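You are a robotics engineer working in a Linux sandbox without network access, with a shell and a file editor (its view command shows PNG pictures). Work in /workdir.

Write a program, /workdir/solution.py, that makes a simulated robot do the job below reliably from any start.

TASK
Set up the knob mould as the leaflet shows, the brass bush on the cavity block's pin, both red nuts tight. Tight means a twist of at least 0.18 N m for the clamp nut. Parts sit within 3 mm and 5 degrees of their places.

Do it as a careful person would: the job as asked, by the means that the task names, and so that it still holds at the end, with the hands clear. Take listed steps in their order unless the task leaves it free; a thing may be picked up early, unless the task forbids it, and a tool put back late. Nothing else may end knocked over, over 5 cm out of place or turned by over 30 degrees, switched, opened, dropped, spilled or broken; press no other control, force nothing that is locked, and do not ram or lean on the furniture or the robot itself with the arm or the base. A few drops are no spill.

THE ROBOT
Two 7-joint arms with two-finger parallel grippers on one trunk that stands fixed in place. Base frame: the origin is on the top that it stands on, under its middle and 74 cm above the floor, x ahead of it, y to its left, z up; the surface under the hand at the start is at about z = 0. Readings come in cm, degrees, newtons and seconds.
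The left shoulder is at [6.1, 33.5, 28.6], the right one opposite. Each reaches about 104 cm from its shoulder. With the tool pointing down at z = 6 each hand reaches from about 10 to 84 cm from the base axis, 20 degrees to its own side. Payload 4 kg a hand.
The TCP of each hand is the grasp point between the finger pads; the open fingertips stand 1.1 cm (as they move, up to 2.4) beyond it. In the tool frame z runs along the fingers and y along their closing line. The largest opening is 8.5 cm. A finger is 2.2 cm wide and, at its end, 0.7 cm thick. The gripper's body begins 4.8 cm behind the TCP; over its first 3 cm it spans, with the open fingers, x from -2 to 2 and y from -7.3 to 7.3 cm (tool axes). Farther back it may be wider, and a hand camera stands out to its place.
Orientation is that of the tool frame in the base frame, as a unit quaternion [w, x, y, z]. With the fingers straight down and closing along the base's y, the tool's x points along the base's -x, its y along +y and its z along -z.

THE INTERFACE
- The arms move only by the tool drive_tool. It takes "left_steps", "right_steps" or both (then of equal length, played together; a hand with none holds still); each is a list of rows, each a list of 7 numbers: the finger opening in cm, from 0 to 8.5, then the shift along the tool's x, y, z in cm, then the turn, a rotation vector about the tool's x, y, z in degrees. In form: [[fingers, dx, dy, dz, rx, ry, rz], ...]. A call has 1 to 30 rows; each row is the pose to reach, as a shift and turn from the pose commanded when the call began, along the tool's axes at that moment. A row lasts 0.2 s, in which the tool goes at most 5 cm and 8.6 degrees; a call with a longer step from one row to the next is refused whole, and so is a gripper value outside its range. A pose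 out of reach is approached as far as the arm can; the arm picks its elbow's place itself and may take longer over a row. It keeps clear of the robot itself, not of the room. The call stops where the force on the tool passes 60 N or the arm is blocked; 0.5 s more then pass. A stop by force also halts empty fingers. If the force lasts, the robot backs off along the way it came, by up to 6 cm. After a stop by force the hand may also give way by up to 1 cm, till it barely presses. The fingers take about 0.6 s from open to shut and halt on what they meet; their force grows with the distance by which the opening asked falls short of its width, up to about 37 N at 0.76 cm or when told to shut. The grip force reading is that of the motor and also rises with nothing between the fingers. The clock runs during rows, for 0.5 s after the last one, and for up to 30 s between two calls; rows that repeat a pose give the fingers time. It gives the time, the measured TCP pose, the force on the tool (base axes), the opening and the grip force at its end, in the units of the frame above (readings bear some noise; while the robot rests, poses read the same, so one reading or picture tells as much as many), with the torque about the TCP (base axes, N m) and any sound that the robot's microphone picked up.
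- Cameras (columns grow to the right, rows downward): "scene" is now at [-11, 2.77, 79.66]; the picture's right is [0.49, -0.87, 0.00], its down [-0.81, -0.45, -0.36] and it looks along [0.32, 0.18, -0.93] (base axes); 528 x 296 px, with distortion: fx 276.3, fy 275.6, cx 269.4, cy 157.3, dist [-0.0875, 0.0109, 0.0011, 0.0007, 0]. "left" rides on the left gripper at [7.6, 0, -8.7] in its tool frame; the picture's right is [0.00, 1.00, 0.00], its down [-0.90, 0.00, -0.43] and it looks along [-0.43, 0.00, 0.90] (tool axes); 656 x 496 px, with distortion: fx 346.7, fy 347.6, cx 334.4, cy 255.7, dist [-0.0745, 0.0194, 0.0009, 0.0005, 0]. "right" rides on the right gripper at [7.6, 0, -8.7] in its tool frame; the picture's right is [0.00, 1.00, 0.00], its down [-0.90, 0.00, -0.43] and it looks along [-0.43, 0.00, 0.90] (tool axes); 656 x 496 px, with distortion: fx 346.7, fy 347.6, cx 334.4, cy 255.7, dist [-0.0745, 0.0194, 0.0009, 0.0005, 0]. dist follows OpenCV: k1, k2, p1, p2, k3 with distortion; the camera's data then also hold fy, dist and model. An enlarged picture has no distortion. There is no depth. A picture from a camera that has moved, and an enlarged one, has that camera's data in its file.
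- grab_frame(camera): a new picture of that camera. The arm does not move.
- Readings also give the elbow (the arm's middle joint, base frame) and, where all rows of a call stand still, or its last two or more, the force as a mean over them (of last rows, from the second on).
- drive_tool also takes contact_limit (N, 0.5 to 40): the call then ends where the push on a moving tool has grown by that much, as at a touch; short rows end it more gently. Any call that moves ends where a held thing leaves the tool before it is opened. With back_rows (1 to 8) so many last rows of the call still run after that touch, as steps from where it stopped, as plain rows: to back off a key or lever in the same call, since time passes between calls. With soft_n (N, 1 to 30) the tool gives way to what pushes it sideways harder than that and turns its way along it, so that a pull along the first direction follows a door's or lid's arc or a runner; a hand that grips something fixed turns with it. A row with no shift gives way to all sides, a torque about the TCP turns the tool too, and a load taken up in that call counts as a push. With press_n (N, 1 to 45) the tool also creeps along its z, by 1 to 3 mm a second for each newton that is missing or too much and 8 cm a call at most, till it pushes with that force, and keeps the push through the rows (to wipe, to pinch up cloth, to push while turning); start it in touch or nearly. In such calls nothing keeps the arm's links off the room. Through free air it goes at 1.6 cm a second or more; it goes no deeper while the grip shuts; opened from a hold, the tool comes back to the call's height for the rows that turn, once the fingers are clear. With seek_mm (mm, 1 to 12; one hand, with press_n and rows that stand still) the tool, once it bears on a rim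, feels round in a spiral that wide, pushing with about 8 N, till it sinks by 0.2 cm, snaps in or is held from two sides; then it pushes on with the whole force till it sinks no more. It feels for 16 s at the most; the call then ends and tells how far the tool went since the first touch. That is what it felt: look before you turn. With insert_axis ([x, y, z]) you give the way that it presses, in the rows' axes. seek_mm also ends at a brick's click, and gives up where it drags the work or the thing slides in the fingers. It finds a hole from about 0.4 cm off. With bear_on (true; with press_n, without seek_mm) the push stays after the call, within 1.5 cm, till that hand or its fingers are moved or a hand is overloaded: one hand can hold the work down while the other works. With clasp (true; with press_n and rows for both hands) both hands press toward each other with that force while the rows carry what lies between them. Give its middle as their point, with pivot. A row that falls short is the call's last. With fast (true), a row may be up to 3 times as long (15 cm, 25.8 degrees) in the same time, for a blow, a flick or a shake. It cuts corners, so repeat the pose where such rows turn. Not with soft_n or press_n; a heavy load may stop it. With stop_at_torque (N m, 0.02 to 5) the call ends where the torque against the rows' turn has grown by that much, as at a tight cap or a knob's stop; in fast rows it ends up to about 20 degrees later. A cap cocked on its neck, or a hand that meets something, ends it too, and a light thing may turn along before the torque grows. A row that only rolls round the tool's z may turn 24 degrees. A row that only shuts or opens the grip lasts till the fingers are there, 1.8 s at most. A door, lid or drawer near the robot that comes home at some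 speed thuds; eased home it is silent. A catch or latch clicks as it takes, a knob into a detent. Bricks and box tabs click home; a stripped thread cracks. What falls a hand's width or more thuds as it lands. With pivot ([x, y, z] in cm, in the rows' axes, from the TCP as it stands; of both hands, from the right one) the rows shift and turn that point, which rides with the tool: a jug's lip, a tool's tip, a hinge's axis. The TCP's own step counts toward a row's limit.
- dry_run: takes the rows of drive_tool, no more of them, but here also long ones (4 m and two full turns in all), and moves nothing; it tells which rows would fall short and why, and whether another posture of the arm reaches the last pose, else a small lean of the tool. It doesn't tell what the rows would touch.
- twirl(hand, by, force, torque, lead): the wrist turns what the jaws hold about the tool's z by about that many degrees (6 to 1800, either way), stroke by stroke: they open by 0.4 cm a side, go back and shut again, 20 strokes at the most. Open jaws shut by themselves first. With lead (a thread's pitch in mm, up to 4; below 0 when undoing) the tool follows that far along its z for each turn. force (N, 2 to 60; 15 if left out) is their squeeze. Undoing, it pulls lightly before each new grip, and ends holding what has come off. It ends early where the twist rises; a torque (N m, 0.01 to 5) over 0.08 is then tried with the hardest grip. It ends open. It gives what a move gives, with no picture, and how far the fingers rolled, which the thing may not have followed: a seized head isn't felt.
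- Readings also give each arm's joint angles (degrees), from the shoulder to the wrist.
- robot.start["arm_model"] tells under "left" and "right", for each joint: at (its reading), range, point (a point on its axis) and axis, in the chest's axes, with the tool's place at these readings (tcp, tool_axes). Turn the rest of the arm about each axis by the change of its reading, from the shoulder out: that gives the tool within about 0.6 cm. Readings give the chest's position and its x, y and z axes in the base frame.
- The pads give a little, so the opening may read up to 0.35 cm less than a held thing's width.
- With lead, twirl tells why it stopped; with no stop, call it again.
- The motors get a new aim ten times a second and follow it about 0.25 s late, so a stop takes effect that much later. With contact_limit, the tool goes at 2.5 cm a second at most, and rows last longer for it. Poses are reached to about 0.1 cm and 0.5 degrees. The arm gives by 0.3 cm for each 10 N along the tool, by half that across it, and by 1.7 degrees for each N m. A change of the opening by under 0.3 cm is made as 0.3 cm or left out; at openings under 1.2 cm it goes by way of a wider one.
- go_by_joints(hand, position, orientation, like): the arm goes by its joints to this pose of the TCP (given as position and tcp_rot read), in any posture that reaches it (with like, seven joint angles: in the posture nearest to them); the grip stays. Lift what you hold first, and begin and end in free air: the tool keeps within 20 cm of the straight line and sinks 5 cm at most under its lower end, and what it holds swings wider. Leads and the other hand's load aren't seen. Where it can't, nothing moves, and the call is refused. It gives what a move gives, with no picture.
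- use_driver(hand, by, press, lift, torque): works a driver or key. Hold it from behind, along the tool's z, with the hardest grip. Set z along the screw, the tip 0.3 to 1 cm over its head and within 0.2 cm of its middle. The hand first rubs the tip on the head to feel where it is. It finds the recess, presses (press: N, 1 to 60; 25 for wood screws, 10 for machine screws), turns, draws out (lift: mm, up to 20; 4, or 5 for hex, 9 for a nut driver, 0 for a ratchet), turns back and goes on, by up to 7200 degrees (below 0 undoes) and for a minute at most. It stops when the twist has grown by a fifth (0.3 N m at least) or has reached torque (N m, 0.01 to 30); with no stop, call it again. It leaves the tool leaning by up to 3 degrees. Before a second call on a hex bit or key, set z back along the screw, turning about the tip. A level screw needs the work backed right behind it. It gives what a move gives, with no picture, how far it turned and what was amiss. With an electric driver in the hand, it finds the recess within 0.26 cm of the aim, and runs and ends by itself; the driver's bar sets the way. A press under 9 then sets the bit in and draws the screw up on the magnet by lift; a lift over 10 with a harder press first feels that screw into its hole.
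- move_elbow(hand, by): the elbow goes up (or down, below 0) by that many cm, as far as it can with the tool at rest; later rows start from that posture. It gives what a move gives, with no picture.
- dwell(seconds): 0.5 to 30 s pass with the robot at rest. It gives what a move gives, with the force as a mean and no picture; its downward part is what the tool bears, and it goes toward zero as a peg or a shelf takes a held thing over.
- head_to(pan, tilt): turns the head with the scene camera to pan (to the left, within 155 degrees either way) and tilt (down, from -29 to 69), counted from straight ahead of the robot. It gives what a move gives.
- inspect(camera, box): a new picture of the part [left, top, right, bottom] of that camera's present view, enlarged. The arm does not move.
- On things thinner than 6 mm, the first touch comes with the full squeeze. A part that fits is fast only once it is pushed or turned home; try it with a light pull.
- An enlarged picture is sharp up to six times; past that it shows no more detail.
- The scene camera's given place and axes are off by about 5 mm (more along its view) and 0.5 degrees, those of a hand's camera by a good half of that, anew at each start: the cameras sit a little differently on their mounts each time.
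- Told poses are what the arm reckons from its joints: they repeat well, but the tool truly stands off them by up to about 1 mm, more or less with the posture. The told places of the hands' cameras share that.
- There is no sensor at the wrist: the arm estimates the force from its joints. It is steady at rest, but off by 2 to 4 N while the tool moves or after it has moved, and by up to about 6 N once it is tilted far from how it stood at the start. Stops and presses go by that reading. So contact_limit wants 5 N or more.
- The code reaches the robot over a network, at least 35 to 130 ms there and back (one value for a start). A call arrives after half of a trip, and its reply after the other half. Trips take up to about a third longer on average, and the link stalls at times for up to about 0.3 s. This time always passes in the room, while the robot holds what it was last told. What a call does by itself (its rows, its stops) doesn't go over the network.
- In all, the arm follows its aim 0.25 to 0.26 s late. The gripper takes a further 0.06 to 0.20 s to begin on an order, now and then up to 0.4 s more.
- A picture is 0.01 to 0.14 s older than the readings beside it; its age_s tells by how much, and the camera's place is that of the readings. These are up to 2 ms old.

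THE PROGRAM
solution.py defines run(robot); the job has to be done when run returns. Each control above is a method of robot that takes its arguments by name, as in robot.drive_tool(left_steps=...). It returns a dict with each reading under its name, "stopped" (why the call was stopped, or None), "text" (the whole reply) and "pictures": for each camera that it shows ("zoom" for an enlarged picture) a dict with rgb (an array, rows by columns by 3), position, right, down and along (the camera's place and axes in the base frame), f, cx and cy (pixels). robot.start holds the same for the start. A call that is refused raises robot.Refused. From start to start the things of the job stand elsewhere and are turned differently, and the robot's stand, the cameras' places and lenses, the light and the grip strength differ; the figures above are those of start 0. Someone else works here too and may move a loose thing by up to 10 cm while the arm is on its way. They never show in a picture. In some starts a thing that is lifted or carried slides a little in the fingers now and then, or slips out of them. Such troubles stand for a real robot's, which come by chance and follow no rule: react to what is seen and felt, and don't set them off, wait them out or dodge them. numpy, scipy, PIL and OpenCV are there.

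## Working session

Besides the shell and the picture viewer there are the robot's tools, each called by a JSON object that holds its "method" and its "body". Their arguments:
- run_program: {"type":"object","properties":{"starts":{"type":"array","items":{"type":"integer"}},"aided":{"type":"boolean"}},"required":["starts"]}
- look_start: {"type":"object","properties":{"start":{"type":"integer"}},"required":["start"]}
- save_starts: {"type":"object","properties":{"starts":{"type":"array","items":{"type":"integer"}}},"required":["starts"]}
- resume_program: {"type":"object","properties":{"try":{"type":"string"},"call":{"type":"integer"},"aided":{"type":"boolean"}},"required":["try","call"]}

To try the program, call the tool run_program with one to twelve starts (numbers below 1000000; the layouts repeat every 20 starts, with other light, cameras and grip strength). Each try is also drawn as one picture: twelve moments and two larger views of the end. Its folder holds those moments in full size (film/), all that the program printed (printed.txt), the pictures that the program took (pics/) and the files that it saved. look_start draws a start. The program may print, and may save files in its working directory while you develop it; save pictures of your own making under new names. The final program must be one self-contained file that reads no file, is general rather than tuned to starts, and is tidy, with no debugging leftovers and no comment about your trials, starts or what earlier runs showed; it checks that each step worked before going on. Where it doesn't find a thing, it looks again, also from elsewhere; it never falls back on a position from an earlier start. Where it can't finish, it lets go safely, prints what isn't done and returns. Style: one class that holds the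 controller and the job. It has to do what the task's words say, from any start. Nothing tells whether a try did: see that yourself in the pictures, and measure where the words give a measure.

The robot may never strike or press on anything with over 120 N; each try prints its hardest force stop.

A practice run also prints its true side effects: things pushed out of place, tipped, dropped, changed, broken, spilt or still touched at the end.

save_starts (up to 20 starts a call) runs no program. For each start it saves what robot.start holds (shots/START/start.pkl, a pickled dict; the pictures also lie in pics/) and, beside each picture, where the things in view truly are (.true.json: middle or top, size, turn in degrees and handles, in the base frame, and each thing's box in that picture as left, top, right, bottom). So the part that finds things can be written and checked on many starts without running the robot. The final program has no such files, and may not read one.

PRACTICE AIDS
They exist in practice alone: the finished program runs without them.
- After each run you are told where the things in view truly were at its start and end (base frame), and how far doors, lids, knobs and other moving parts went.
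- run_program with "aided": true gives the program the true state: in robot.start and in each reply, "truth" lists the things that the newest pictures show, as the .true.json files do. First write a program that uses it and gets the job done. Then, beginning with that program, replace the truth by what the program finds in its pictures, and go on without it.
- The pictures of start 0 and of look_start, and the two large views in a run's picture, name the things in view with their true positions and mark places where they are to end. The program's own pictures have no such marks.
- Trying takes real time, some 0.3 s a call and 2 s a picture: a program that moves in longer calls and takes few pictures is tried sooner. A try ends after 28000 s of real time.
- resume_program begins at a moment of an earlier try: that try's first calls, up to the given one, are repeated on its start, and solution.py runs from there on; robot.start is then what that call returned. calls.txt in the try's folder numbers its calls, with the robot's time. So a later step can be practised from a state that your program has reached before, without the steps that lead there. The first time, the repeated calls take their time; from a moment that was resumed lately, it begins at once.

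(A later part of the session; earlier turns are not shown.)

{"method": "run_program", "body": {"starts": [60,61,62,63,64,65,66,67,68,69,70,74], "aided": false}}

```text
start 60: the program ran to its end; ended at 967 s after 508 calls; force stops 0; side effects: none; picture: runs/025_start60/film.png
truly, at the start (base frame, cm): mould bolster middle [25.0, 16.0, 4.6], turned -178.0 degrees; cavity block middle [15.2, -8.7, 2.1], turned -135.0 degrees; upper mould half middle [34.0, 27.9, 2.6], turned -18.0 degrees; sprue bush middle [30.8, -18.0, 2.2], turned -85.0 degrees; clamp nut middle [40.6, -0.2, 1.9], turned 144.0 degrees; clamp nut middle [36.8, 17.3, 1.9], turned -71.0 degrees; leaflet middle [57.7, 4.8, 13.3], turned -88.0 degrees; mould kit board middle [31.2, 8.2, 1.2], turned -91.0 degrees; microfibre cloth middle [30.8, -36.3, 2.0], its own corners [[29.7, -34.8, 0.1], [25.3, -43.2, 0.1], [38.0, -37.7, 0.1], [37.3, -26.0, 0.1]], 22% lying open
truly, at the end (base frame, cm): mould bolster middle [25.0, 16.0, 4.6], turned -178.0 degrees; guide pin middle [28.4, 17.8, 4.2], turned 172.0 degrees; guide pin middle [21.7, 14.2, 4.2], turned 119.0 degrees; upper mould half middle [25.1, 16.0, 4.8], turned -178.0 degrees; sprue bush middle [25.1, 16.0, 6.4], turned -82.0 degrees; clamp nut middle [30.6, 16.2, 6.9], turned 127.0 degrees; clamp nut middle [19.5, 15.8, 6.9], turned -91.0 degrees; microfibre cloth middle [30.8, -36.3, 2.0], its own corners [[29.7, -34.8, 0.1], [25.3, -43.2, 0.1], [38.0, -37.7, 0.1], [37.3, -26.0, 0.1]], 22% lying open
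Setback: the cavity block is not where it was seen.
The mould is set up.
calls 508 pics 121 cpu 64

start 61: the program ran to its end; ended at 832 s after 384 calls; force stops 0; side effects: none; picture: runs/025_start61/film.png
truly, at the start (base frame, cm): mould bolster middle [20.3, 2.6, 4.3], turned -109.0 degrees; guide pin middle [29.4, -0.7, 3.2], turned 59.0 degrees; cavity block middle [30.0, -14.0, 2.7], turned -109.0 degrees; upper mould half middle [42.3, 23.5, 2.6], turned -34.0 degrees; sprue bush middle [24.5, -24.7, 2.2], turned 75.0 degrees; clamp nut middle [47.0, -8.8, 1.9], turned -169.0 degrees; clamp nut middle [41.8, 4.9, 1.9], turned 93.0 degrees; leaflet middle [62.7, 1.7, 13.3], turned -90.0 degrees; mould kit board middle [35.9, 1.0, 1.2], turned -90.0 degrees; microfibre cloth middle [35.8, -46.3, 2.0], its own corners [[34.6, -44.8, 0.1], [30.3, -53.2, 0.1], [43.0, -47.7, 0.1], [42.3, -36.0, 0.1]], 22% lying open
truly, at the end (base frame, cm): mould bolster middle [33.8, 10.9, 4.6], turned -109.0 degrees; guide pin middle [34.3, 7.2, 4.2], turned 74.0 degrees; guide pin middle [33.3, 14.7, 4.2], turned 95.0 degrees; upper mould half middle [33.8, 10.9, 4.8], turned -109.0 degrees; sprue bush middle [33.8, 10.9, 6.4], turned 70.0 degrees; clamp nut middle [35.7, 16.2, 6.9], turned 172.0 degrees; clamp nut middle [32.0, 5.6, 6.9], turned -6.0 degrees; microfibre cloth middle [35.8, -46.3, 2.0], its own corners [[34.6, -44.8, 0.1], [30.3, -53.2, 0.1], [43.0, -47.7, 0.1], [42.3, -36.0, 0.1]], 22% lying open
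The mould is set up.
calls 384 pics 91 cpu 41

start 62: the program ran to its end; ended at 754 s after 368 calls; force stops 0; side effects: none; picture: runs/025_start62/film.png
truly, at the start (base frame, cm): mould bolster middle [24.5, -3.0, 4.6], turned 104.0 degrees; cavity block middle [24.8, -22.1, 2.7], turned 111.0 degrees; brass bush middle [30.1, -20.7, 2.0], turned 80.0 degrees; upper mould half middle [42.3, 18.5, 2.6], turned -3.0 degrees; sprue bush middle [34.8, -32.1, 2.2], turned -23.0 degrees; clamp nut middle [34.1, 5.6, 1.9], turned -72.0 degrees; clamp nut middle [48.4, 0.4, 1.9], turned 6.0 degrees; leaflet middle [62.2, -2.4, 13.3], turned -90.0 degrees; microfibre cloth middle [35.8, -51.3, 2.0], its own corners [[34.7, -49.8, 0.1], [30.3, -58.2, 0.1], [43.1, -52.6, 0.1], [42.3, -40.9, 0.1]], 22% lying open; mould kit board middle [35.9, -4.0, 1.2], turned -90.0 degrees; printed pot middle [83.0, -3.2, 42.8], turned -46.0 degrees; printed vase middle [83.0, -12.6, 45.3], turned -75.0 degrees
truly, at the end (base frame, cm): mould bolster middle [29.9, -4.0, 4.6], turned 163.0 degrees; guide pin middle [26.2, -4.7, 4.2], turned 0.0 degrees; guide pin middle [33.6, -3.4, 4.2], turned -169.0 degrees; cavity block middle [29.9, -4.0, 3.7], turned 124.0 degrees; brass bush middle [29.9, -4.0, 4.2], turned 138.0 degrees; upper mould half middle [29.9, -4.1, 4.8], turned -17.0 degrees; sprue bush middle [29.9, -4.0, 6.4], turned -70.0 degrees; clamp nut middle [24.5, -2.4, 6.9], turned -145.0 degrees; clamp nut middle [35.2, -5.6, 6.9], turned -35.0 degrees; microfibre cloth middle [35.8, -51.3, 2.0], its own corners [[34.7, -49.8, 0.1], [30.3, -58.2, 0.1], [43.1, -52.6, 0.1], [42.3, -40.9, 0.1]], 22% lying open
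The mould is set up.
calls 368 pics 87 cpu 39

start 63: the program ran to its end; ended at 799 s after 398 calls; force stops 0; side effects: none; picture: runs/025_start63/film.png
truly, at the start (base frame, cm): mould bolster middle [20.2, 8.2, 4.6], turned 81.0 degrees; cavity block middle [14.3, -15.0, 2.7], turned 8.0 degrees; upper mould half middle [30.1, 26.2, 2.6], turned -121.0 degrees; sprue bush middle [23.0, -28.1, 2.2], turned -8.0 degrees; clamp nut middle [28.8, -11.0, 1.9], turned 54.0 degrees; clamp nut middle [34.5, 10.5, 1.9], turned 91.0 degrees; leaflet middle [53.3, -1.0, 13.3], turned -91.0 degrees; mould kit board middle [25.9, 1.0, 1.2], turned -90.0 degrees
truly, at the end (base frame, cm): mould bolster middle [20.2, 8.2, 4.6], turned 80.0 degrees; guide pin middle [21.3, 4.6, 4.2], turned -40.0 degrees; guide pin middle [19.1, 11.9, 4.2], turned -54.0 degrees; upper mould half middle [20.2, 8.2, 4.8], turned -100.0 degrees; sprue bush middle [20.2, 8.2, 6.4], turned -3.0 degrees; clamp nut middle [21.1, 13.7, 6.9], turned 7.0 degrees; clamp nut middle [19.3, 2.7, 6.9], turned 89.0 degrees; microfibre cloth middle [25.8, -46.3, 2.0], its own corners [[24.6, -44.8, 0.1], [20.3, -53.2, 0.1], [33.0, -47.7, 0.1], [32.3, -36.0, 0.1]], 22% lying open
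Setback: the brass bush has slipped from the fingers.
The mould is set up.
calls 398 pics 94 cpu 39

start 64: the program ran to its end; ended at 1373 s after 944 calls; force stops 0; side effects: none; picture: runs/025_start64/film.png
truly, at the start (base frame, cm): mould bolster middle [23.8, 9.8, 4.6], turned -88.0 degrees; guide pin middle [11.5, 19.5, 2.0], turned -109.0 degrees; cavity block middle [15.2, 9.2, 2.3], turned 96.0 degrees; brass bush middle [21.2, -2.6, 2.0], turned -157.0 degrees; upper mould half middle [34.9, 35.1, 2.6], turned -175.0 degrees; sprue bush middle [26.4, -17.1, 2.2], turned 41.0 degrees; clamp nut middle [28.8, -1.6, 1.9], turned 20.0 degrees; clamp nut middle [40.8, 17.5, 1.9], turned 10.0 degrees; leaflet middle [57.2, 7.5, 13.3], turned -89.0 degrees; mould kit board middle [30.3, 10.0, 1.2], turned -88.0 degrees; microfibre cloth middle [30.8, -41.3, 2.0], its own corners [[29.7, -39.8, 0.1], [25.3, -48.2, 0.1], [38.1, -42.6, 0.1], [37.3, -30.9, 0.1]], 22% lying open
truly, at the end (base frame, cm): mould bolster middle [23.8, 9.8, 4.6], turned -88.0 degrees; guide pin middle [13.3, 16.8, 0.5], turned 68.0 degrees; cavity block middle [15.2, 9.2, 2.3], turned 96.0 degrees; brass bush middle [21.2, -2.6, 2.0], turned -157.0 degrees; upper mould half middle [34.9, 35.1, 2.6], turned -175.0 degrees; sprue bush middle [26.4, -17.1, 2.2], turned 41.0 degrees; clamp nut middle [28.8, -1.6, 1.9], turned 20.0 degrees; clamp nut middle [40.8, 17.5, 1.9], turned 10.0 degrees; microfibre cloth middle [30.8, -41.3, 2.0], its own corners [[29.7, -39.8, 0.1], [25.3, -48.2, 0.1], [38.1, -42.6, 0.1], [37.3, -30.9, 0.1]], 22% lying open
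Setback: the guide pin has slipped from the fingers.
Setback: the guide pin is not where it was seen.
Setback: the fingers have no room at the guide pin.
Setback: the guide pin is not where it was seen.
Setback: the guide pin is not where it was seen.
Setback: the guide pin is not where it was seen.
Setback: the guide pin is not where it was seen.
Setback: the guide pin is not where it was seen.
Setback: the guide pin is not where it was seen.
Setback: the guide pin is not where it was seen.
Setback: the guide pin is not where it was seen.
Setback: the guide pin is not where it was seen.
Setback: the guide pin is not where it was seen.
Setback: the guide pin is not where it was seen.
Setback: the guide pin is not where it was seen.
Setback: the guide pin is not where it was seen.
Setback: the guide pin is not where it was seen.
Setback: the guide pin is not where it was seen.
Setback: the guide pin is not where it was seen.
Setback: the guide pin is not where it was seen.
Setback: the fingers have no room at the guide pin.
Not done: guide pin, cavity block, brass bush, upper half, sprue bush, clamp nut, clamp nut.
calls 944 pics 328 cpu 425

start 65: the program ran to its end; ended at 765 s after 342 calls; force stops 0; side effects: none; picture: runs/025_start65/film.png
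truly, at the start (base frame, cm): mould bolster middle [29.4, 11.0, 4.6], turned -90.0 degrees; guide pin middle [23.5, 14.1, 3.2], turned 28.0 degrees; cavity block middle [16.3, 6.5, 1.5], turned 83.0 degrees; brass bush middle [19.4, -0.1, 0.8], turned -52.0 degrees; upper mould half middle [43.6, 26.8, 2.6], turned -51.0 degrees; sprue bush middle [35.0, -13.4, 2.2], turned 68.0 degrees; clamp nut middle [32.5, -0.8, 1.9], turned -133.0 degrees; clamp nut middle [48.9, 11.4, 1.9], turned -88.0 degrees; leaflet middle [62.7, 12.8, 13.3], turned -92.0 degrees; mould kit board middle [35.9, 11.0, 1.2], turned -90.0 degrees
truly, at the end (base frame, cm): mould bolster middle [29.4, 11.0, 4.6], turned -90.0 degrees; guide pin middle [31.1, 7.6, 4.2], turned 85.0 degrees; guide pin middle [27.7, 14.4, 4.2], turned 64.0 degrees; upper mould half middle [29.3, 10.9, 4.8], turned -90.0 degrees; sprue bush middle [29.3, 10.9, 6.4], turned 67.0 degrees; clamp nut middle [29.4, 16.6, 6.9], turned -166.0 degrees; clamp nut middle [29.4, 5.4, 6.9], turned -117.0 degrees; microfibre cloth middle [35.8, -36.3, 2.0], its own corners [[34.7, -34.8, 0.1], [30.3, -43.2, 0.1], [43.0, -37.7, 0.1], [42.3, -26.0, 0.1]], 22% lying open
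The mould is set up.
calls 342 pics 79 cpu 33

start 66: the program ran to its end; ended at 708 s after 335 calls; force stops 0; side effects: none; picture: runs/025_start66/film.png
truly, at the start (base frame, cm): mould bolster middle [29.4, 11.0, 4.6], turned -90.0 degrees; guide pin middle [22.7, 7.5, 3.2], turned -48.0 degrees; cavity block middle [17.2, 20.1, 1.5], turned 49.0 degrees; brass bush middle [23.3, -7.0, 2.0], turned -142.0 degrees; upper mould half middle [37.4, 38.1, 2.6], turned 180.0 degrees; sprue bush middle [35.2, -10.5, 2.2], turned 135.0 degrees; clamp nut middle [38.8, 24.3, 1.9], turned -156.0 degrees; clamp nut middle [39.4, 13.7, 1.9], turned 98.0 degrees; microfibre cloth middle [35.8, -36.3, 2.0], its own corners [[34.7, -34.8, 0.1], [30.3, -43.2, 0.1], [43.0, -37.7, 0.1], [42.3, -26.0, 0.1]], 22% lying open; mould kit board middle [35.9, 11.0, 1.2], turned -90.0 degrees; leaflet middle [63.3, 9.4, 13.3], turned -91.0 degrees; printed pot middle [83.0, 11.8, 42.8], turned -46.0 degrees
truly, at the end (base frame, cm): mould bolster middle [29.3, 11.0, 4.6], turned -90.0 degrees; guide pin middle [31.1, 7.6, 4.2], turned 55.0 degrees; guide pin middle [27.7, 14.4, 4.2], turned -23.0 degrees; brass bush middle [29.3, 11.0, 4.2], turned -143.0 degrees; upper mould half middle [29.4, 11.0, 4.8], turned 90.0 degrees; sprue bush middle [29.4, 11.0, 6.4], turned 135.0 degrees; clamp nut middle [29.4, 5.4, 6.9], turned 173.0 degrees; clamp nut middle [29.3, 16.6, 6.9], turned 42.0 degrees; microfibre cloth middle [35.8, -36.3, 2.0], its own corners [[34.7, -34.8, 0.1], [30.3, -43.2, 0.1], [43.0, -37.7, 0.1], [42.3, -26.0, 0.1]], 22% lying open
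The mould is set up.
calls 335 pics 80 cpu 34

start 67: the program ran to its end; ended at 799 s after 375 calls; force stops 0; side effects: none; picture: runs/025_start67/film.png
truly, at the start (base frame, cm): mould bolster middle [27.9, 8.4, 4.6], turned -56.0 degrees; cavity block middle [22.9, -5.3, 2.7], turned -36.0 degrees; upper mould half middle [35.2, 32.8, 2.6], turned -175.0 degrees; sprue bush middle [28.6, -20.8, 2.2], turned -151.0 degrees; clamp nut middle [41.0, 14.6, 1.9], turned 19.0 degrees; clamp nut middle [48.2, -0.9, 1.9], turned -17.0 degrees; leaflet middle [63.4, 7.9, 13.3], turned -90.0 degrees; mould kit board middle [35.9, 6.0, 1.2], turned -90.0 degrees; microfibre cloth middle [35.8, -41.3, 2.0], its own corners [[34.7, -39.8, 0.1], [30.3, -48.2, 0.1], [43.0, -42.7, 0.1], [42.3, -31.0, 0.1]], 22% lying open
truly, at the end (base frame, cm): mould bolster middle [29.8, 4.0, 4.6], turned -56.0 degrees; guide pin middle [26.6, 5.8, 4.2], turned 95.0 degrees; upper mould half middle [29.9, 3.9, 4.8], turned 124.0 degrees; sprue bush middle [29.9, 3.9, 6.4], turned -147.0 degrees; clamp nut middle [33.0, -0.7, 6.9], turned -9.0 degrees; clamp nut middle [26.7, 8.6, 6.9], turned -47.0 degrees; microfibre cloth middle [35.8, -41.3, 2.0], its own corners [[34.7, -39.8, 0.1], [30.3, -48.2, 0.1], [43.0, -42.7, 0.1], [42.3, -31.0, 0.1]], 22% lying open
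The mould is set up.
calls 375 pics 88 cpu 39

start 68: the program ran to its end; ended at 760 s after 372 calls; force stops 0; side effects: none; picture: runs/025_start68/film.png
truly, at the start (base frame, cm): mould bolster middle [28.7, -0.3, 4.6], turned -91.0 degrees; cavity block middle [22.9, -11.9, 2.7], turned -96.0 degrees; upper mould half middle [42.8, 13.9, 2.6], turned 12.0 degrees; sprue bush middle [24.1, -30.2, 2.2], turned 9.0 degrees; clamp nut middle [38.5, 25.9, 1.9], turned -46.0 degrees; clamp nut middle [32.2, 13.5, 1.9], turned -8.0 degrees; leaflet middle [62.3, -2.2, 13.3], turned -91.0 degrees; mould kit board middle [35.2, -0.4, 1.2], turned -91.0 degrees; printed vase middle [83.0, -7.6, 45.3], turned -75.0 degrees; printed pot middle [83.0, 1.8, 42.8], turned -46.0 degrees
truly, at the end (base frame, cm): mould bolster middle [28.7, -0.4, 4.6], turned -91.0 degrees; guide pin middle [27.0, 3.0, 4.2], turned -63.0 degrees; guide pin middle [30.3, -3.8, 4.2], turned 161.0 degrees; upper mould half middle [28.7, -0.4, 4.8], turned 89.0 degrees; sprue bush middle [28.7, -0.5, 6.4], turned 10.0 degrees; clamp nut middle [28.6, -6.0, 6.9], turned -73.0 degrees; clamp nut middle [28.8, 5.2, 6.9], turned -67.0 degrees; microfibre cloth middle [35.8, -46.3, 2.0], its own corners [[34.7, -44.8, 0.1], [30.3, -53.2, 0.1], [43.1, -47.6, 0.1], [42.3, -35.9, 0.1]], 22% lying open
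Setback: the upper half is not where it was seen.
The mould is set up.
calls 372 pics 94 cpu 39

start 69: the program ran to its end; ended at 824 s after 386 calls; force stops 0; side effects: none; picture: runs/025_start69/film.png
truly, at the start (base frame, cm): mould bolster middle [17.0, 0.3, 4.1], turned 161.0 degrees; cavity block middle [21.3, -16.0, 2.7], turned 61.0 degrees; brass bush middle [27.2, -8.4, 2.0], turned 148.0 degrees; upper mould half middle [34.1, 20.4, 2.6], turned 88.0 degrees; sprue bush middle [35.8, -13.0, 2.2], turned 50.0 degrees; clamp nut middle [44.3, 15.3, 1.9], turned -71.0 degrees; clamp nut middle [37.0, -6.4, 1.9], turned 112.0 degrees; mould kit board middle [34.3, 3.7, 1.2], turned -91.0 degrees; leaflet middle [62.5, -8.2, 13.3], turned -92.0 degrees; microfibre cloth middle [35.8, -46.3, 2.0], its own corners [[34.7, -44.8, 0.1], [30.3, -53.2, 0.1], [43.1, -47.6, 0.1], [42.3, -35.9, 0.1]], 22% lying open
truly, at the end (base frame, cm): mould bolster middle [28.1, 2.1, 4.6], turned -168.0 degrees; guide pin middle [31.0, 4.5, 4.2], turned -5.0 degrees; guide pin middle [25.1, -0.3, 4.2], turned 50.0 degrees; upper mould half middle [28.0, 2.0, 4.8], turned 12.0 degrees; sprue bush middle [28.0, 2.1, 6.4], turned 35.0 degrees; clamp nut middle [33.6, 3.3, 6.9], turned -77.0 degrees; clamp nut middle [22.6, 0.9, 6.9], turned 79.0 degrees; microfibre cloth middle [35.8, -46.3, 2.0], its own corners [[34.7, -44.8, 0.1], [30.3, -53.2, 0.1], [43.1, -47.6, 0.1], [42.3, -35.9, 0.1]], 22% lying open
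The mould is set up.
calls 386 pics 87 cpu 38

start 70: the program ran to its end; ended at 796 s after 387 calls; force stops 0; side effects: none; picture: runs/025_start70/film.png
truly, at the start (base frame, cm): mould bolster middle [14.0, -3.5, 4.2], turned 164.0 degrees; cavity block middle [23.4, -18.1, 2.7], turned -19.0 degrees; upper mould half middle [32.2, 5.0, 2.6], turned 16.0 degrees; sprue bush middle [22.9, -34.9, 2.2], turned -152.0 degrees; clamp nut middle [28.7, -10.5, 1.9], turned 14.0 degrees; clamp nut middle [36.3, -15.5, 1.9], turned 38.0 degrees; leaflet middle [58.2, 2.9, 13.3], turned -90.0 degrees; microfibre cloth middle [30.8, -51.3, 2.0], its own corners [[29.6, -49.8, 0.1], [25.3, -58.2, 0.1], [38.0, -52.7, 0.1], [37.3, -41.0, 0.1]], 22% lying open; mould kit board middle [30.3, -5.8, 1.2], turned -87.0 degrees
truly, at the end (base frame, cm): mould bolster middle [33.0, 18.3, 4.6], turned -166.0 degrees; guide pin middle [30.1, 15.8, 4.2], turned 30.0 degrees; guide pin middle [35.9, 20.8, 4.2], turned 107.0 degrees; upper mould half middle [33.1, 18.3, 4.8], turned 14.0 degrees; sprue bush middle [33.1, 18.3, 6.4], turned 162.0 degrees; clamp nut middle [27.6, 17.0, 6.9], turned 12.0 degrees; clamp nut middle [38.4, 19.7, 6.9], turned 0.0 degrees; microfibre cloth middle [30.8, -51.3, 2.0], its own corners [[29.6, -49.8, 0.1], [25.3, -58.2, 0.1], [38.0, -52.7, 0.1], [37.3, -41.0, 0.1]], 22% lying open
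The mould is set up.
calls 387 pics 87 cpu 38

start 74: the program ran to its end; ended at 853 s after 404 calls; force stops 0; side effects: none; picture: runs/025_start74/film.png
truly, at the start (base frame, cm): mould bolster middle [11.2, 2.1, 4.3], turned 84.0 degrees; guide pin middle [18.9, 2.6, 3.2], turned 127.0 degrees; cavity block middle [17.2, -16.7, 2.7], turned -29.0 degrees; brass bush middle [8.9, -16.8, 0.8], turned 30.0 degrees; upper mould half middle [27.0, 15.8, 2.6], turned -119.0 degrees; sprue bush middle [27.0, -22.8, 2.2], turned 134.0 degrees; clamp nut middle [36.2, 9.9, 1.9], turned -27.0 degrees; clamp nut middle [32.5, -9.9, 1.9], turned 68.0 degrees; leaflet middle [52.3, -5.3, 13.3], turned -89.0 degrees; microfibre cloth middle [25.8, -46.3, 2.0], its own corners [[24.7, -44.8, 0.1], [20.3, -53.2, 0.1], [33.1, -47.6, 0.1], [32.3, -35.9, 0.1]], 22% lying open; mould kit board middle [25.9, 1.0, 1.2], turned -90.0 degrees
truly, at the end (base frame, cm): mould bolster middle [26.0, -3.0, 4.6], turned 24.0 degrees; guide pin middle [28.4, -0.1, 4.2], turned -62.0 degrees; guide pin middle [23.6, -6.0, 4.2], turned 148.0 degrees; cavity block middle [26.0, -3.0, 3.7], turned -46.0 degrees; upper mould half middle [26.0, -3.1, 4.8], turned -156.0 degrees; sprue bush middle [26.0, -3.1, 6.4], turned 128.0 degrees; clamp nut middle [20.9, -5.3, 6.9], turned -105.0 degrees; clamp nut middle [31.1, -0.7, 6.9], turned 7.0 degrees; microfibre cloth middle [25.8, -46.3, 2.0], its own corners [[24.7, -44.8, 0.1], [20.3, -53.2, 0.1], [33.1, -47.6, 0.1], [32.3, -35.9, 0.1]], 22% lying open
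The mould is set up.
calls 404 pics 91 cpu 43
```

```bash
cd /workdir && grep -v survey runs/025_start64/log.txt | cut -c1-200 | sed -n 1,75p; grep survey runs/025_start64/log.txt | sed -n '1,4p' | cut -c1-330
```

```text
  #22 t35 l see bolster 0.98 at [24.06  9.7   4.21] tilt 0.4
  #25 t38 l see bolster 0.98 at [23.99 10.11  4.21] tilt 0.3
  #28 t42 l see bolster 0.90 at [23.54 10.03  4.17] tilt 0.3
  #31 t46 l see bolster 1.00 at [23.64  9.59  4.22] tilt 0.4
  #31 t46 l cal True [ 0.12 -0.01 -0.48  0.27 -0.06  0.01] 0.011
  #41 t64 r see bolster 0.99 at [23.6   9.69  4.84] tilt 0.2
  #44 t68 r see bolster 1.02 at [23.63  9.84  4.84] tilt 0.1
  #47 t71 r see bolster 1.01 at [23.77  9.88  4.86] tilt 0.1
  #50 t75 r see bolster 0.94 at [23.81  9.73  4.83] tilt 0.2
  #50 t75 r cal True [ 0.06 -0.04  0.27 -0.1  -0.01  0.09] 0.011
  #54 t80 r see guide pin 0.94 at [11.48 19.45  1.94] tilt 1.1
  #58 t82 r see guide pin 0.95 at [11.42 19.38  1.94] tilt 0.2
  #62 t87 r grip guide pin 0.97 0
   #64 heard: thud
Setback: the guide pin has slipped from the fingers.
  #85 t116 r see bolster 1.04 at [23.69  9.76  4.6 ] tilt 0.0
  #85 t116 r seat guide pin 0.09 local [-0.    0.   -0.05] 0.0deg
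  #88 t118 r see bolster 1.00 at [23.69  9.77  4.6 ] tilt 0.0
  #88 t118 r seat guide pin 0.13 local [0.   0.   0.03] 0.0deg
  #92 t124 r see bolster 0.99 at [23.69  9.76  4.6 ] tilt 0.0
  #92 t124 r seat guide pin 0.10 local [ 0.   -0.    0.02] 0.0deg
  #97 t128 r see guide pin 1.08 at [11.74 12.24  1.94] tilt 0.1
  #101 t130 r see guide pin 1.09 at [11.76 12.18  1.94] tilt 0.2
  #105 t135 r grip guide pin 0.97 0
  #107 t136 r load guide pin 0.71 d [-0.    0.08 -0.08] 0.2deg
  #110 t140 r see bolster 1.00 at [23.68  9.75  4.6 ] tilt 0.0
  #111 t140 r load guide pin 0.61 d [-0.   -0.07 -0.1 ] 0.0deg
  #113 t141 r load guide pin 0.66 d [-0.    0.04 -0.05] 0.2deg
  #115 t144 r in guide pin 0.21 [-0.5, 0.2, 0.5] -0.5 True
  #120 t148 r see bolster 1.04 at [23.69  9.78  4.6 ] tilt 0.0
  #120 t148 r seat guide pin 0.80 local [-0.    0.   -0.01] 0.1deg
The guide pin is in place.
  #123 t150 r search [24. 10.  1.] [('guide pin', array([25.5,  6.4,  3.1]), 22, 0.86)]
  #128 t164 r see guide pin 0.57 at [25.48  5.88  2.56] tilt 30.8
Setback: the guide pin is not where it was seen.
  #146 t186 r see bolster 1.01 at [23.71  9.79  4.6 ] tilt 0.0
  #146 t186 r seat guide pin 0.02 local [ 0.   -0.    0.01] 0.0deg
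  #149 t188 r see bolster 1.00 at [23.72  9.78  4.6 ] tilt 0.0
  #149 t188 r seat guide pin 0.17 local [0.   0.   0.26] 0.0deg
  #153 t194 r see bolster 1.04 at [23.72  9.8   4.6 ] tilt 0.0
  #153 t194 r seat guide pin 0.06 local [-0.    0.    1.04] 0.1deg
  #157 t201 r search [26.  6.  3.] [('guide pin', array([25.7,  6.3,  2.5]), 20, 0.85)]
Setback: the fingers have no room at the guide pin.
  #184 t252 r see bolster 1.01 at [23.71  9.76  4.6 ] tilt 0.0
  #184 t252 r seat guide pin -0.00 local [ 0.  -0.   0.4] 0.1deg
  #187 t254 r see bolster 1.00 at [23.73  9.78  4.6 ] tilt 0.0
  #187 t254 r seat guide pin 0.18 local [ 0.   -0.    0.27] 0.0deg
  #191 t260 r see bolster 1.05 at [23.73  9.76  4.6 ] tilt 0.0
  #191 t260 r seat guide pin 0.07 local [-0.    0.    1.03] 0.1deg
  #194 t262 r search [26.  6.  3.] []
  #197 t267 r search [24. 10.  1.] [('guide pin', array([25.6,  6.5,  2.8]), 10, 0.89)]
  #203 t293 r see guide pin 0.60 at [25.57  6.15  3.17] tilt 7.0
Setback: the guide pin is not where it was seen.
  #222 t318 r see bolster 1.00 at [23.69  9.78  4.6 ] tilt 0.0
  #222 t318 r seat guide pin 0.06 local [ 0.   -0.    1.19] 0.0deg
  #225 t320 r see bolster 1.00 at [23.71  9.77  4.6 ] tilt 0.0
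  #225 t320 r seat guide pin 0.14 local [-0.    0.    0.25] 0.0deg
  #229 t326 r see bolster 1.04 at [23.73  9.78  4.6 ] tilt 0.0
  #229 t326 r seat guide pin 0.07 local [-0.    0.    1.11] 0.1deg
  #232 t327 r search [26.  6.  3.] [('guide pin', array([25.7,  2.1,  3.1]), 2, 0.67)]
  #244 t354 l see guide pin 0.50 at [25.15  0.48  5.29] tilt 88.6
Setback: the guide pin is not where it was seen.
  #262 t375 l see bolster 1.00 at [23.81  9.85  4.6 ] tilt 0.0
  #262 t375 l seat guide pin 0.05 local [ 0.   -0.    0.06] 0.0deg
  #265 t377 l see bolster 0.96 at [23.81  9.84  4.6 ] tilt 0.0
  #265 t377 l seat guide pin 0.03 local [-0.    0.   -0.06] 0.0deg
  #269 t383 l see bolster 1.01 at [23.79  9.86  4.6 ] tilt 0.0
  #269 t383 l seat guide pin 0.10 local [0.   0.   0.13] 0.1deg
  #278 t399 r search [26.  2.  3.] [('guide pin', array([16.8, 12. ,  3.2]), 2, 0.69)]
  #283 t407 r see guide pin 0.47 at [15.26 12.76  2.36] tilt 49.2
Setback: the guide pin is not where it was seen.
  #303 t431 r see bolster 1.01 at [23.69  9.79  4.6 ] tilt 0.0
  #303 t431 r seat guide pin 0.02 local [ 0.   -0.    0.53] 0.0deg
  #306 t433 r see bolster 1.01 at [23.69  9.77  4.6 ] tilt 0.0
  #306 t433 r seat guide pin 0.16 local [-0.    0.    0.27] 0.1deg
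  #17 survey bo[23.6, 9.6]/1.00/t0 up[34.8, 34.9]/0.99/t0 ca[15.1, 9.0]/1.02/t34 sp[26.3, -17.4]/0.94/t0 cl[28.7, -1.9]/1.48/t0 cl[40.7, 17.3]/1.46/t0 br[21.1, -2.9]/0.99/t0 gu[11.3, 19.3]/0.99/t0 gu[11.6, 12.1]/0.73/t0
  #81 survey bo[23.7, 9.8]/1.00/t0 up[35.0, 35.1]/0.98/t0 ca[15.3, 9.2]/1.02/t34 sp[26.5, -17.1]/0.93/t0 cl[28.9, -1.6]/1.48/t0 cl[40.9, 17.6]/1.46/t0 br[21.3, -2.6]/0.99/t0 gu[11.8, 12.4]/0.68/t0
  #142 survey bo[23.7, 9.8]/1.00/t0 up[35.0, 35.1]/0.98/t0 ca[15.3, 9.2]/1.03/t34 sp[26.5, -17.1]/0.94/t0 cl[28.9, -1.6]/1.48/t0 cl[40.9, 17.6]/1.46/t0 br[21.3, -2.6]/1.00/t0
  #180 survey bo[23.7, 9.8]/1.00/t0 up[35.1, 35.2]/0.98/t0 ca[15.3, 9.2]/1.02/t34 sp[26.5, -17.1]/0.92/t0 cl[28.9, -1.6]/1.48/t0 cl[40.9, 17.6]/1.46/t0 br[21.3, -2.6]/0.99/t0
```

```bash
cd /workdir && cat dev/find.py
```

```text
from vision import *
# ---------------------------------------------------------------- finding things

USUAL_SUPPORT = {'bolster': 0.85, 'closed mould': 0.82, 'upper half': 0.88, 'cavity block': 0.8, 'sprue bush': 0.93,
                 'clamp nut': 0.64, 'brass bush': 0.88, 'guide pin': 0.78}
RESTING_TILTS = {'guide pin': (0, 90), 'brass bush': (0, 90), 'clamp nut': (0, 90, 180),
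                 'sprue bush': (0, 57, 90, 180), 'cavity block': (0, 90, 152)}
RING = np.array([rot(angle * UP)[:, 0] for angle in range(0, 360, 15)])


def top_of(kind, pose):
    """The height of a slab's top."""
    slab = SHAPES[kind].solids[0]
    return apply(pose, slab.middle + slab.half * UP)[2]


def ground(points, floors):
    """The height of the surface under each point: the table's, or the top of one of these (kind, pose)."""
    points = np.asarray(points, float)
    result = np.zeros(points.shape[:-1])
    for kind, pose in floors:
        inside = (np.abs(apply(inverse(pose), points)[..., :2]) < SHAPES[kind].solids[0].half[:2]).all(-1)
        result = np.maximum(result, inside * top_of(kind, pose))
    return result


@functools.lru_cache(None)
def body_points(kind):
    """Points on all edges of the part and on its sides."""
    return np.vstack([outline(kind, np.array(eye))[0] for eye in ((99.0, 0, 0), (0, 99.0, 0))])


def lowest(kind, pose):
    return apply(pose, body_points(kind))[:, 2].min()


def resting(kind, axes, place, level):
    """The part's pose with these axes, its middle over place and its lowest point on that level."""
    foot = np.asarray(place, float) - axes @ (size(kind)[1] / 2 * UP)
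    return frame([foot[0], foot[1], level - (body_points(kind) @ axes[2]).min()], axes)


def attitudes(kind, tilts):
    """The axes of a round part at these tilts, toward all sides."""
    return [rot(angle * UP) @ rot([0, slant, 0]) for slant in tilts
            for angle in np.linspace(0, 360, max(1, round(24 * math.sin(math.radians(slant)))), endpoint=False)
            if kind not in REVERSIBLE or (slant, angle) < (90, 180)]


def ways_to_rest(kind, near, eye, floors, askew):
    """Poses in which a part seen from eye at about the pose near may lie, each with the spread to fit it with.

    These are its usual ways to lie on a surface or across its edge; or, if askew, all attitudes."""
    ray, upright = middle_of(kind, near) - eye, rot(heading(near[:3, 0]) * UP)
    disc = (max(size(kind)[0], size(kind)[1] / 2) + 0.7) * np.vstack([RING, RING / 2])
    sink = 0.3 if kind in BLOCKS else 0.002
    ways = []
    for level in {0.0} | {top_of(*floor) for floor in floors}:
        place = eye + ray * (level + size(kind)[1] / 2 - eye[2]) / ray[2]
        heights = ground(place + disc, floors)
        if level not in heights:
            continue
        if askew:
            choices = [(axes, [1, 1, 0.8, 9, 9, 9]) for axes in attitudes(kind, range(0, 181, 15))]
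        else:
            flat = [upright] if kind in BLOCKS else attitudes(kind, RESTING_TILTS[kind])
            choices = [(axes, [1, 1, sink, 1, 1, 8]) for axes in flat]
            hinge = np.cross((heights > level) @ disc, UP)
            if np.linalg.norm(hinge) > 1:
                angles = (5, 10, 15) if kind in BLOCKS else (74, 82) if kind == 'guide pin' else (18, 30, 42)
                choices += [(rot(angle * hinge / np.linalg.norm(hinge)) @ upright, [1, 1, sink, 6, 6, 8]) for angle in angles]
        ways += [(resting(kind, axes, place, level), spread) for axes, spread in choices]
    return ways


def borne(kind, pose, floors):
    """Whether a part could rest at this pose: it neither floats nor is sunk in the surface under it."""
    middle, points = middle_of(kind, pose), apply(pose, body_points(kind))
    under = ground(middle + 0.6 * (points - middle), floors)
    return kind in BLOCKS or 8 < tilt(pose) < 86 or abs(points[:, 2].min() - under.max()) < 0.5


def fits(kind, view, near, radius, floors, askew):
    """The part fitted to the view in its likeliest ways to rest within radius of the pose near."""
    eye = view.pose[:3, 3]
    coarse = reduced(view, (8 if kind in BLOCKS else 14) / scale_at(view, near[:3, 3]))
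    matches = [(found, spread) for pose, spread in ways_to_rest(kind, near, eye, floors, askew)
               for _, found in slide(kind, coarse, pose, radius) if askew or borne(kind, found, floors)]
    matches.sort(key=lambda match: -evidence(kind, coarse, match[0]))
    tried = matches[:8] if askew else matches[:4] + [match for match in matches[4:] if tilt(match[0]) < 50]
    for start, spread in tried:
        pose = refine(kind, coarse, start, spread, (0.45, 0.3, 0.2) if kind in BLOCKS else (0.3, 0.2) if askew else (0.2,))
        pose = refine(kind, view, pose, spread, (0.15, 0.1, 0.06, 0.04))
        gap, ray = lowest(kind, start) - lowest(kind, pose), middle_of(kind, pose) - eye
        if kind not in BLOCKS and (not askew or abs(gap) < 0.4):
            pose = shifted(pose, ray * gap / ray[2])
        if askew or borne(kind, pose, floors):
            yield pose


def recognise(kind, view, near, radius, floors, thorough):
    """The part's likeliest pose within radius of the pose near, and its support as a share of the usual one."""
    best, most, share = near, -math.inf, 0.0
    for askew in (False, True):
        if not askew or (thorough and kind not in BLOCKS and share < 0.88):
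            for pose in fits(kind, view, near, radius, floors, askew):
                weight = evidence(kind, view, pose) * (0.85 if askew else 1.1 if tilt(pose) < 3 else 1)
                if weight > most and stands_out(kind, view, pose):
                    best, most, share = pose, weight, support(kind, view, pose) / USUAL_SUPPORT[kind] * (0.8 if askew else 1)
    return best, share


def vividness(colour):
    return np.hypot(colour[..., 1], colour[..., 2]) / (colour[..., 0] + 16)


def tinted(colour, kind, slack=0, least=0.43):
    """Which of these Lab colours are the part's."""
    hue = np.degrees(np.arctan2(colour[..., 2], colour[..., 1]))
    return (hue > HUES[kind][0] - slack) & (hue < HUES[kind][1] + slack) & (vividness(colour) > least)


def stands_out(kind, view, pose):
    """Whether a coloured part at this pose shows its colour, with plainer ones round it."""
    if kind not in HUES:
        return True
    middle = apply(pose, SHAPES[kind].solids[0].middle)
    circle = size(kind)[0] * scale_at(view, middle) * RING[:, :2]
    inner, outer = (sample(view.colour, project(view, middle) + share * circle) for share in (0.75, 1.9))
    return tinted(inner, kind, 8, 0.2).mean() > 0.35 and (vividness(outer) > 0.55).mean() < 0.55


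def patches(kind, view):
    """The patches of the part's colour in a plan view, each as the points of its pixels."""
    mask = tinted(cv2.GaussianBlur(view.colour, (0, 0), 1.0), kind) & view.valid
    mask = cv2.morphologyEx(mask.astype(np.uint8), cv2.MORPH_OPEN, np.ones((3, 3)))
    count, labels, stats, _ = cv2.connectedComponentsWithStats(cv2.dilate(mask, np.ones((7, 7))))
    return [on_level(view, np.argwhere((labels == k) & (mask > 0))[:, ::-1], 2.0) for k in range(1, count)
            if stats[k, cv2.CC_STAT_AREA] > 120]


def blanked(view, mask):
    keep = (mask == 0)[..., None]
    return SimpleNamespace(**{**vars(view), 'field': view.field * keep, 'colour': view.colour * keep})


def without(view, covers):
    """The view with these (pose, solids) blanked out."""
    mask = np.zeros(view.valid.shape, np.uint8)
    for pose, solids in covers:
        for solid in solids:
            around = RING if solid.round else np.sign(RING[3::6]) * [1, 1, 0]
            hull = solid.middle + np.vstack([around + UP, around - UP]) * (solid.half + 0.2)
            cv2.fillConvexPoly(mask, cv2.convexHull(project(view, apply(pose, hull)).astype(np.int32)), 1)
    return blanked(view, mask)


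def hints(kind, view, area):
    """Rough poses where the part may be in a plan view of the area, the likeliest first."""
    centre = np.array([area[0] + area[1], area[2] + area[3], 2 * BOARD_TOP]) / 2
    if kind in HUES:
        spots = [patch for patch in patches(kind, view) if np.ptp(patch, axis=0).max() < 2 * size(kind)[0] + 2.5]
        return [frame(patch.mean(0) - UP) for patch in sorted(spots, key=len, reverse=True)[:8]]
    if kind in BLOCKS:
        view, radius = reduced(view, 4 / scale_at(view, centre)), max(area[1] - area[0], area[3] - area[2]) / 2
        found = [match for angle in range(0, 180, 5) for match in slide(kind, view, frame(centre, rot(angle * UP)), radius, 2)]
    else:
        vivid = cv2.dilate((vividness(view.colour) > 0.5).astype(np.uint8), np.ones((7, 7)))
        view, found = blanked(view, vivid), []
        for x, y in itertools.product(np.arange(area[0] + 4, area[1], 8), np.arange(area[2] + 4, area[3], 8)):
            found += slide(kind, view, frame([x, y, BOARD_TOP / 2]), 4.2, 2)
            for angle in range(0, 180, 10):
                found += slide(kind, view, resting(kind, rot(angle * UP) @ rot([0, 90, 0]), [x, y, 0], 0.6), 4.2)
    chosen = []
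    for _, pose in sorted(found, key=lambda match: -match[0]):
        if len(chosen) < 8 and all(np.linalg.norm(middle_of(kind, pose) - middle_of(kind, other)) > 2 for other in chosen):
            chosen.append(pose)
    return chosen


def find_board(view, area):
    """The board's pose in a plan view of the area; the view's camera is corrected so that it lies on the table."""
    centre = np.array([area[0] + area[1], area[2] + area[3], 0]) / 2
    scale = scale_at(view, centre)
    coarse = reduced(view, 3 / scale)
    matches = [match for angle in range(-20, 21, 2) for match in slide('board', coarse, frame(centre, rot(angle * UP)), 28)]
    board = max(matches, key=lambda match: match[0])[1]
    for picture, reaches in ((reduced(view, 7 / scale), (1.5, 1.0, 0.6, 0.4, 0.3)), (view, (0.3, 0.2, 0.15))):
        values = adjust('board', picture, lambda v: inverse(view.pose @ twist(v[:6])) @ board @ twist(v[6:]),
                        [0.5, 0.5, 0.8, 0.5, 0.5, 0.5, 9, 9, 0.001, 0.001, 0.001, 9], reaches)
        view.pose, board = view.pose @ twist(values[:6]), board @ twist(values[6:])
    return board


def find_parts(view, area, wanted, floors, covers, allowed, thorough=False):
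    """The wanted parts {kind: count} in a plan view, away from what covers hide, at places that are allowed."""
    found, covers = [], list(covers)
    for kind, count in wanted.items():
        free = without(view, covers)
        rough = [pose for pose in hints(kind, free, area) if allowed(kind, pose)][:3 if kind in BLOCKS else 8]
        seen = [recognise(kind, free, pose, 1.2, floors, thorough) for pose in rough]
        for pose, score in sorted(seen, key=lambda fit: -fit[1]):
            same = [part for part in found if part.kind == kind]
            if score > 0.64 and len(same) < count and allowed(kind, pose) and all(
                    np.linalg.norm((middle_of(kind, pose) - middle_of(kind, part.pose))[:2]) > 1.5 for part in same):
                found.append(SimpleNamespace(kind=kind, pose=pose, score=score))
                covers.append((pose, SHAPES[kind].solids))
    return found


def find_in_hand(kind, view, near, swung):
    """The pose of a part that may have slid, or even swung, between the fingers, and its support."""
    coarse = reduced(view, 14 / scale_at(view, near[:3, 3]))
    turns = range(-18, 19, 6) if swung else [0]
    starts = [displaced(kind, near, [0, 0, z, 0, turn, 0]) for z in np.arange(-1.0, 1.5, 0.2) for turn in turns]
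    starts = [near] + sorted(starts, key=lambda pose: -evidence(kind, coarse, pose))[:3]
    spread = [0.2, 0.05, 0.2, 0.5, 3, 0.5] if kind in BLOCKS else [0.002, 0.03, 0.2, 0.1, 1.5, 0.1]
    poses = [refine(kind, view, pose, spread, (0.2, 0.12, 0.07, 0.04)) for pose in starts]
    best = max(poses, key=lambda pose: evidence(kind, view, pose) * (1.15 if pose is poses[0] else 1))
    return best, support(kind, view, best)


def find_in_seat(kind, view, seat, depth):
    """The pose of a part that stands on the seat's axis, up to depth over it, and its support."""
    coarse = reduced(view, 20 / scale_at(view, seat[:3, 3]))
    starts = sorted((seat @ frame(height * UP) for height in np.arange(0.1, depth, 0.1)),
                    key=lambda pose: -evidence(kind, coarse, pose))
    pose = max((refine(kind, view, start, [0.002, 0.002, 0.3, 0.7, 0.7, 0.5], (0.12, 0.07, 0.04))
                for start in [seat] + starts[:4]), key=lambda pose: support(kind, view, pose))
    return pose, support(kind, view, pose)


def solve_mount(sightings, level, firm):
    """How a camera sits off its assumed place, from (camera pose, bolster pose) as seen from several sides.

    The bolster rests on that level, if firm with all its feet. Also gives its pose and the error that is left."""
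    corners = np.array([[x, y, PLATE] for x in (-5.0, 5.0) for y in (-3.0, 3.0)])
    first = sightings[0][1]

    def errors(values):
        pose = first @ twist(values[6:])
        true = apply(pose, corners)
        misses = [apply(camera @ twist(values[:6]) @ inverse(camera) @ seen, corners) - true for camera, seen in sightings]
        gaps = apply(pose, FEET)[:, 2] - level
        return np.r_[np.ravel(misses) / 0.08, values[:6] / 0.4, gaps / 0.02 if firm else gaps.min() / 0.1]

    values = least_squares(errors, np.zeros(12)).x
    return twist(values[:6]), first @ twist(values[6:]), 0.08 * float(errors(values)[:12 * len(sightings)].std())
```

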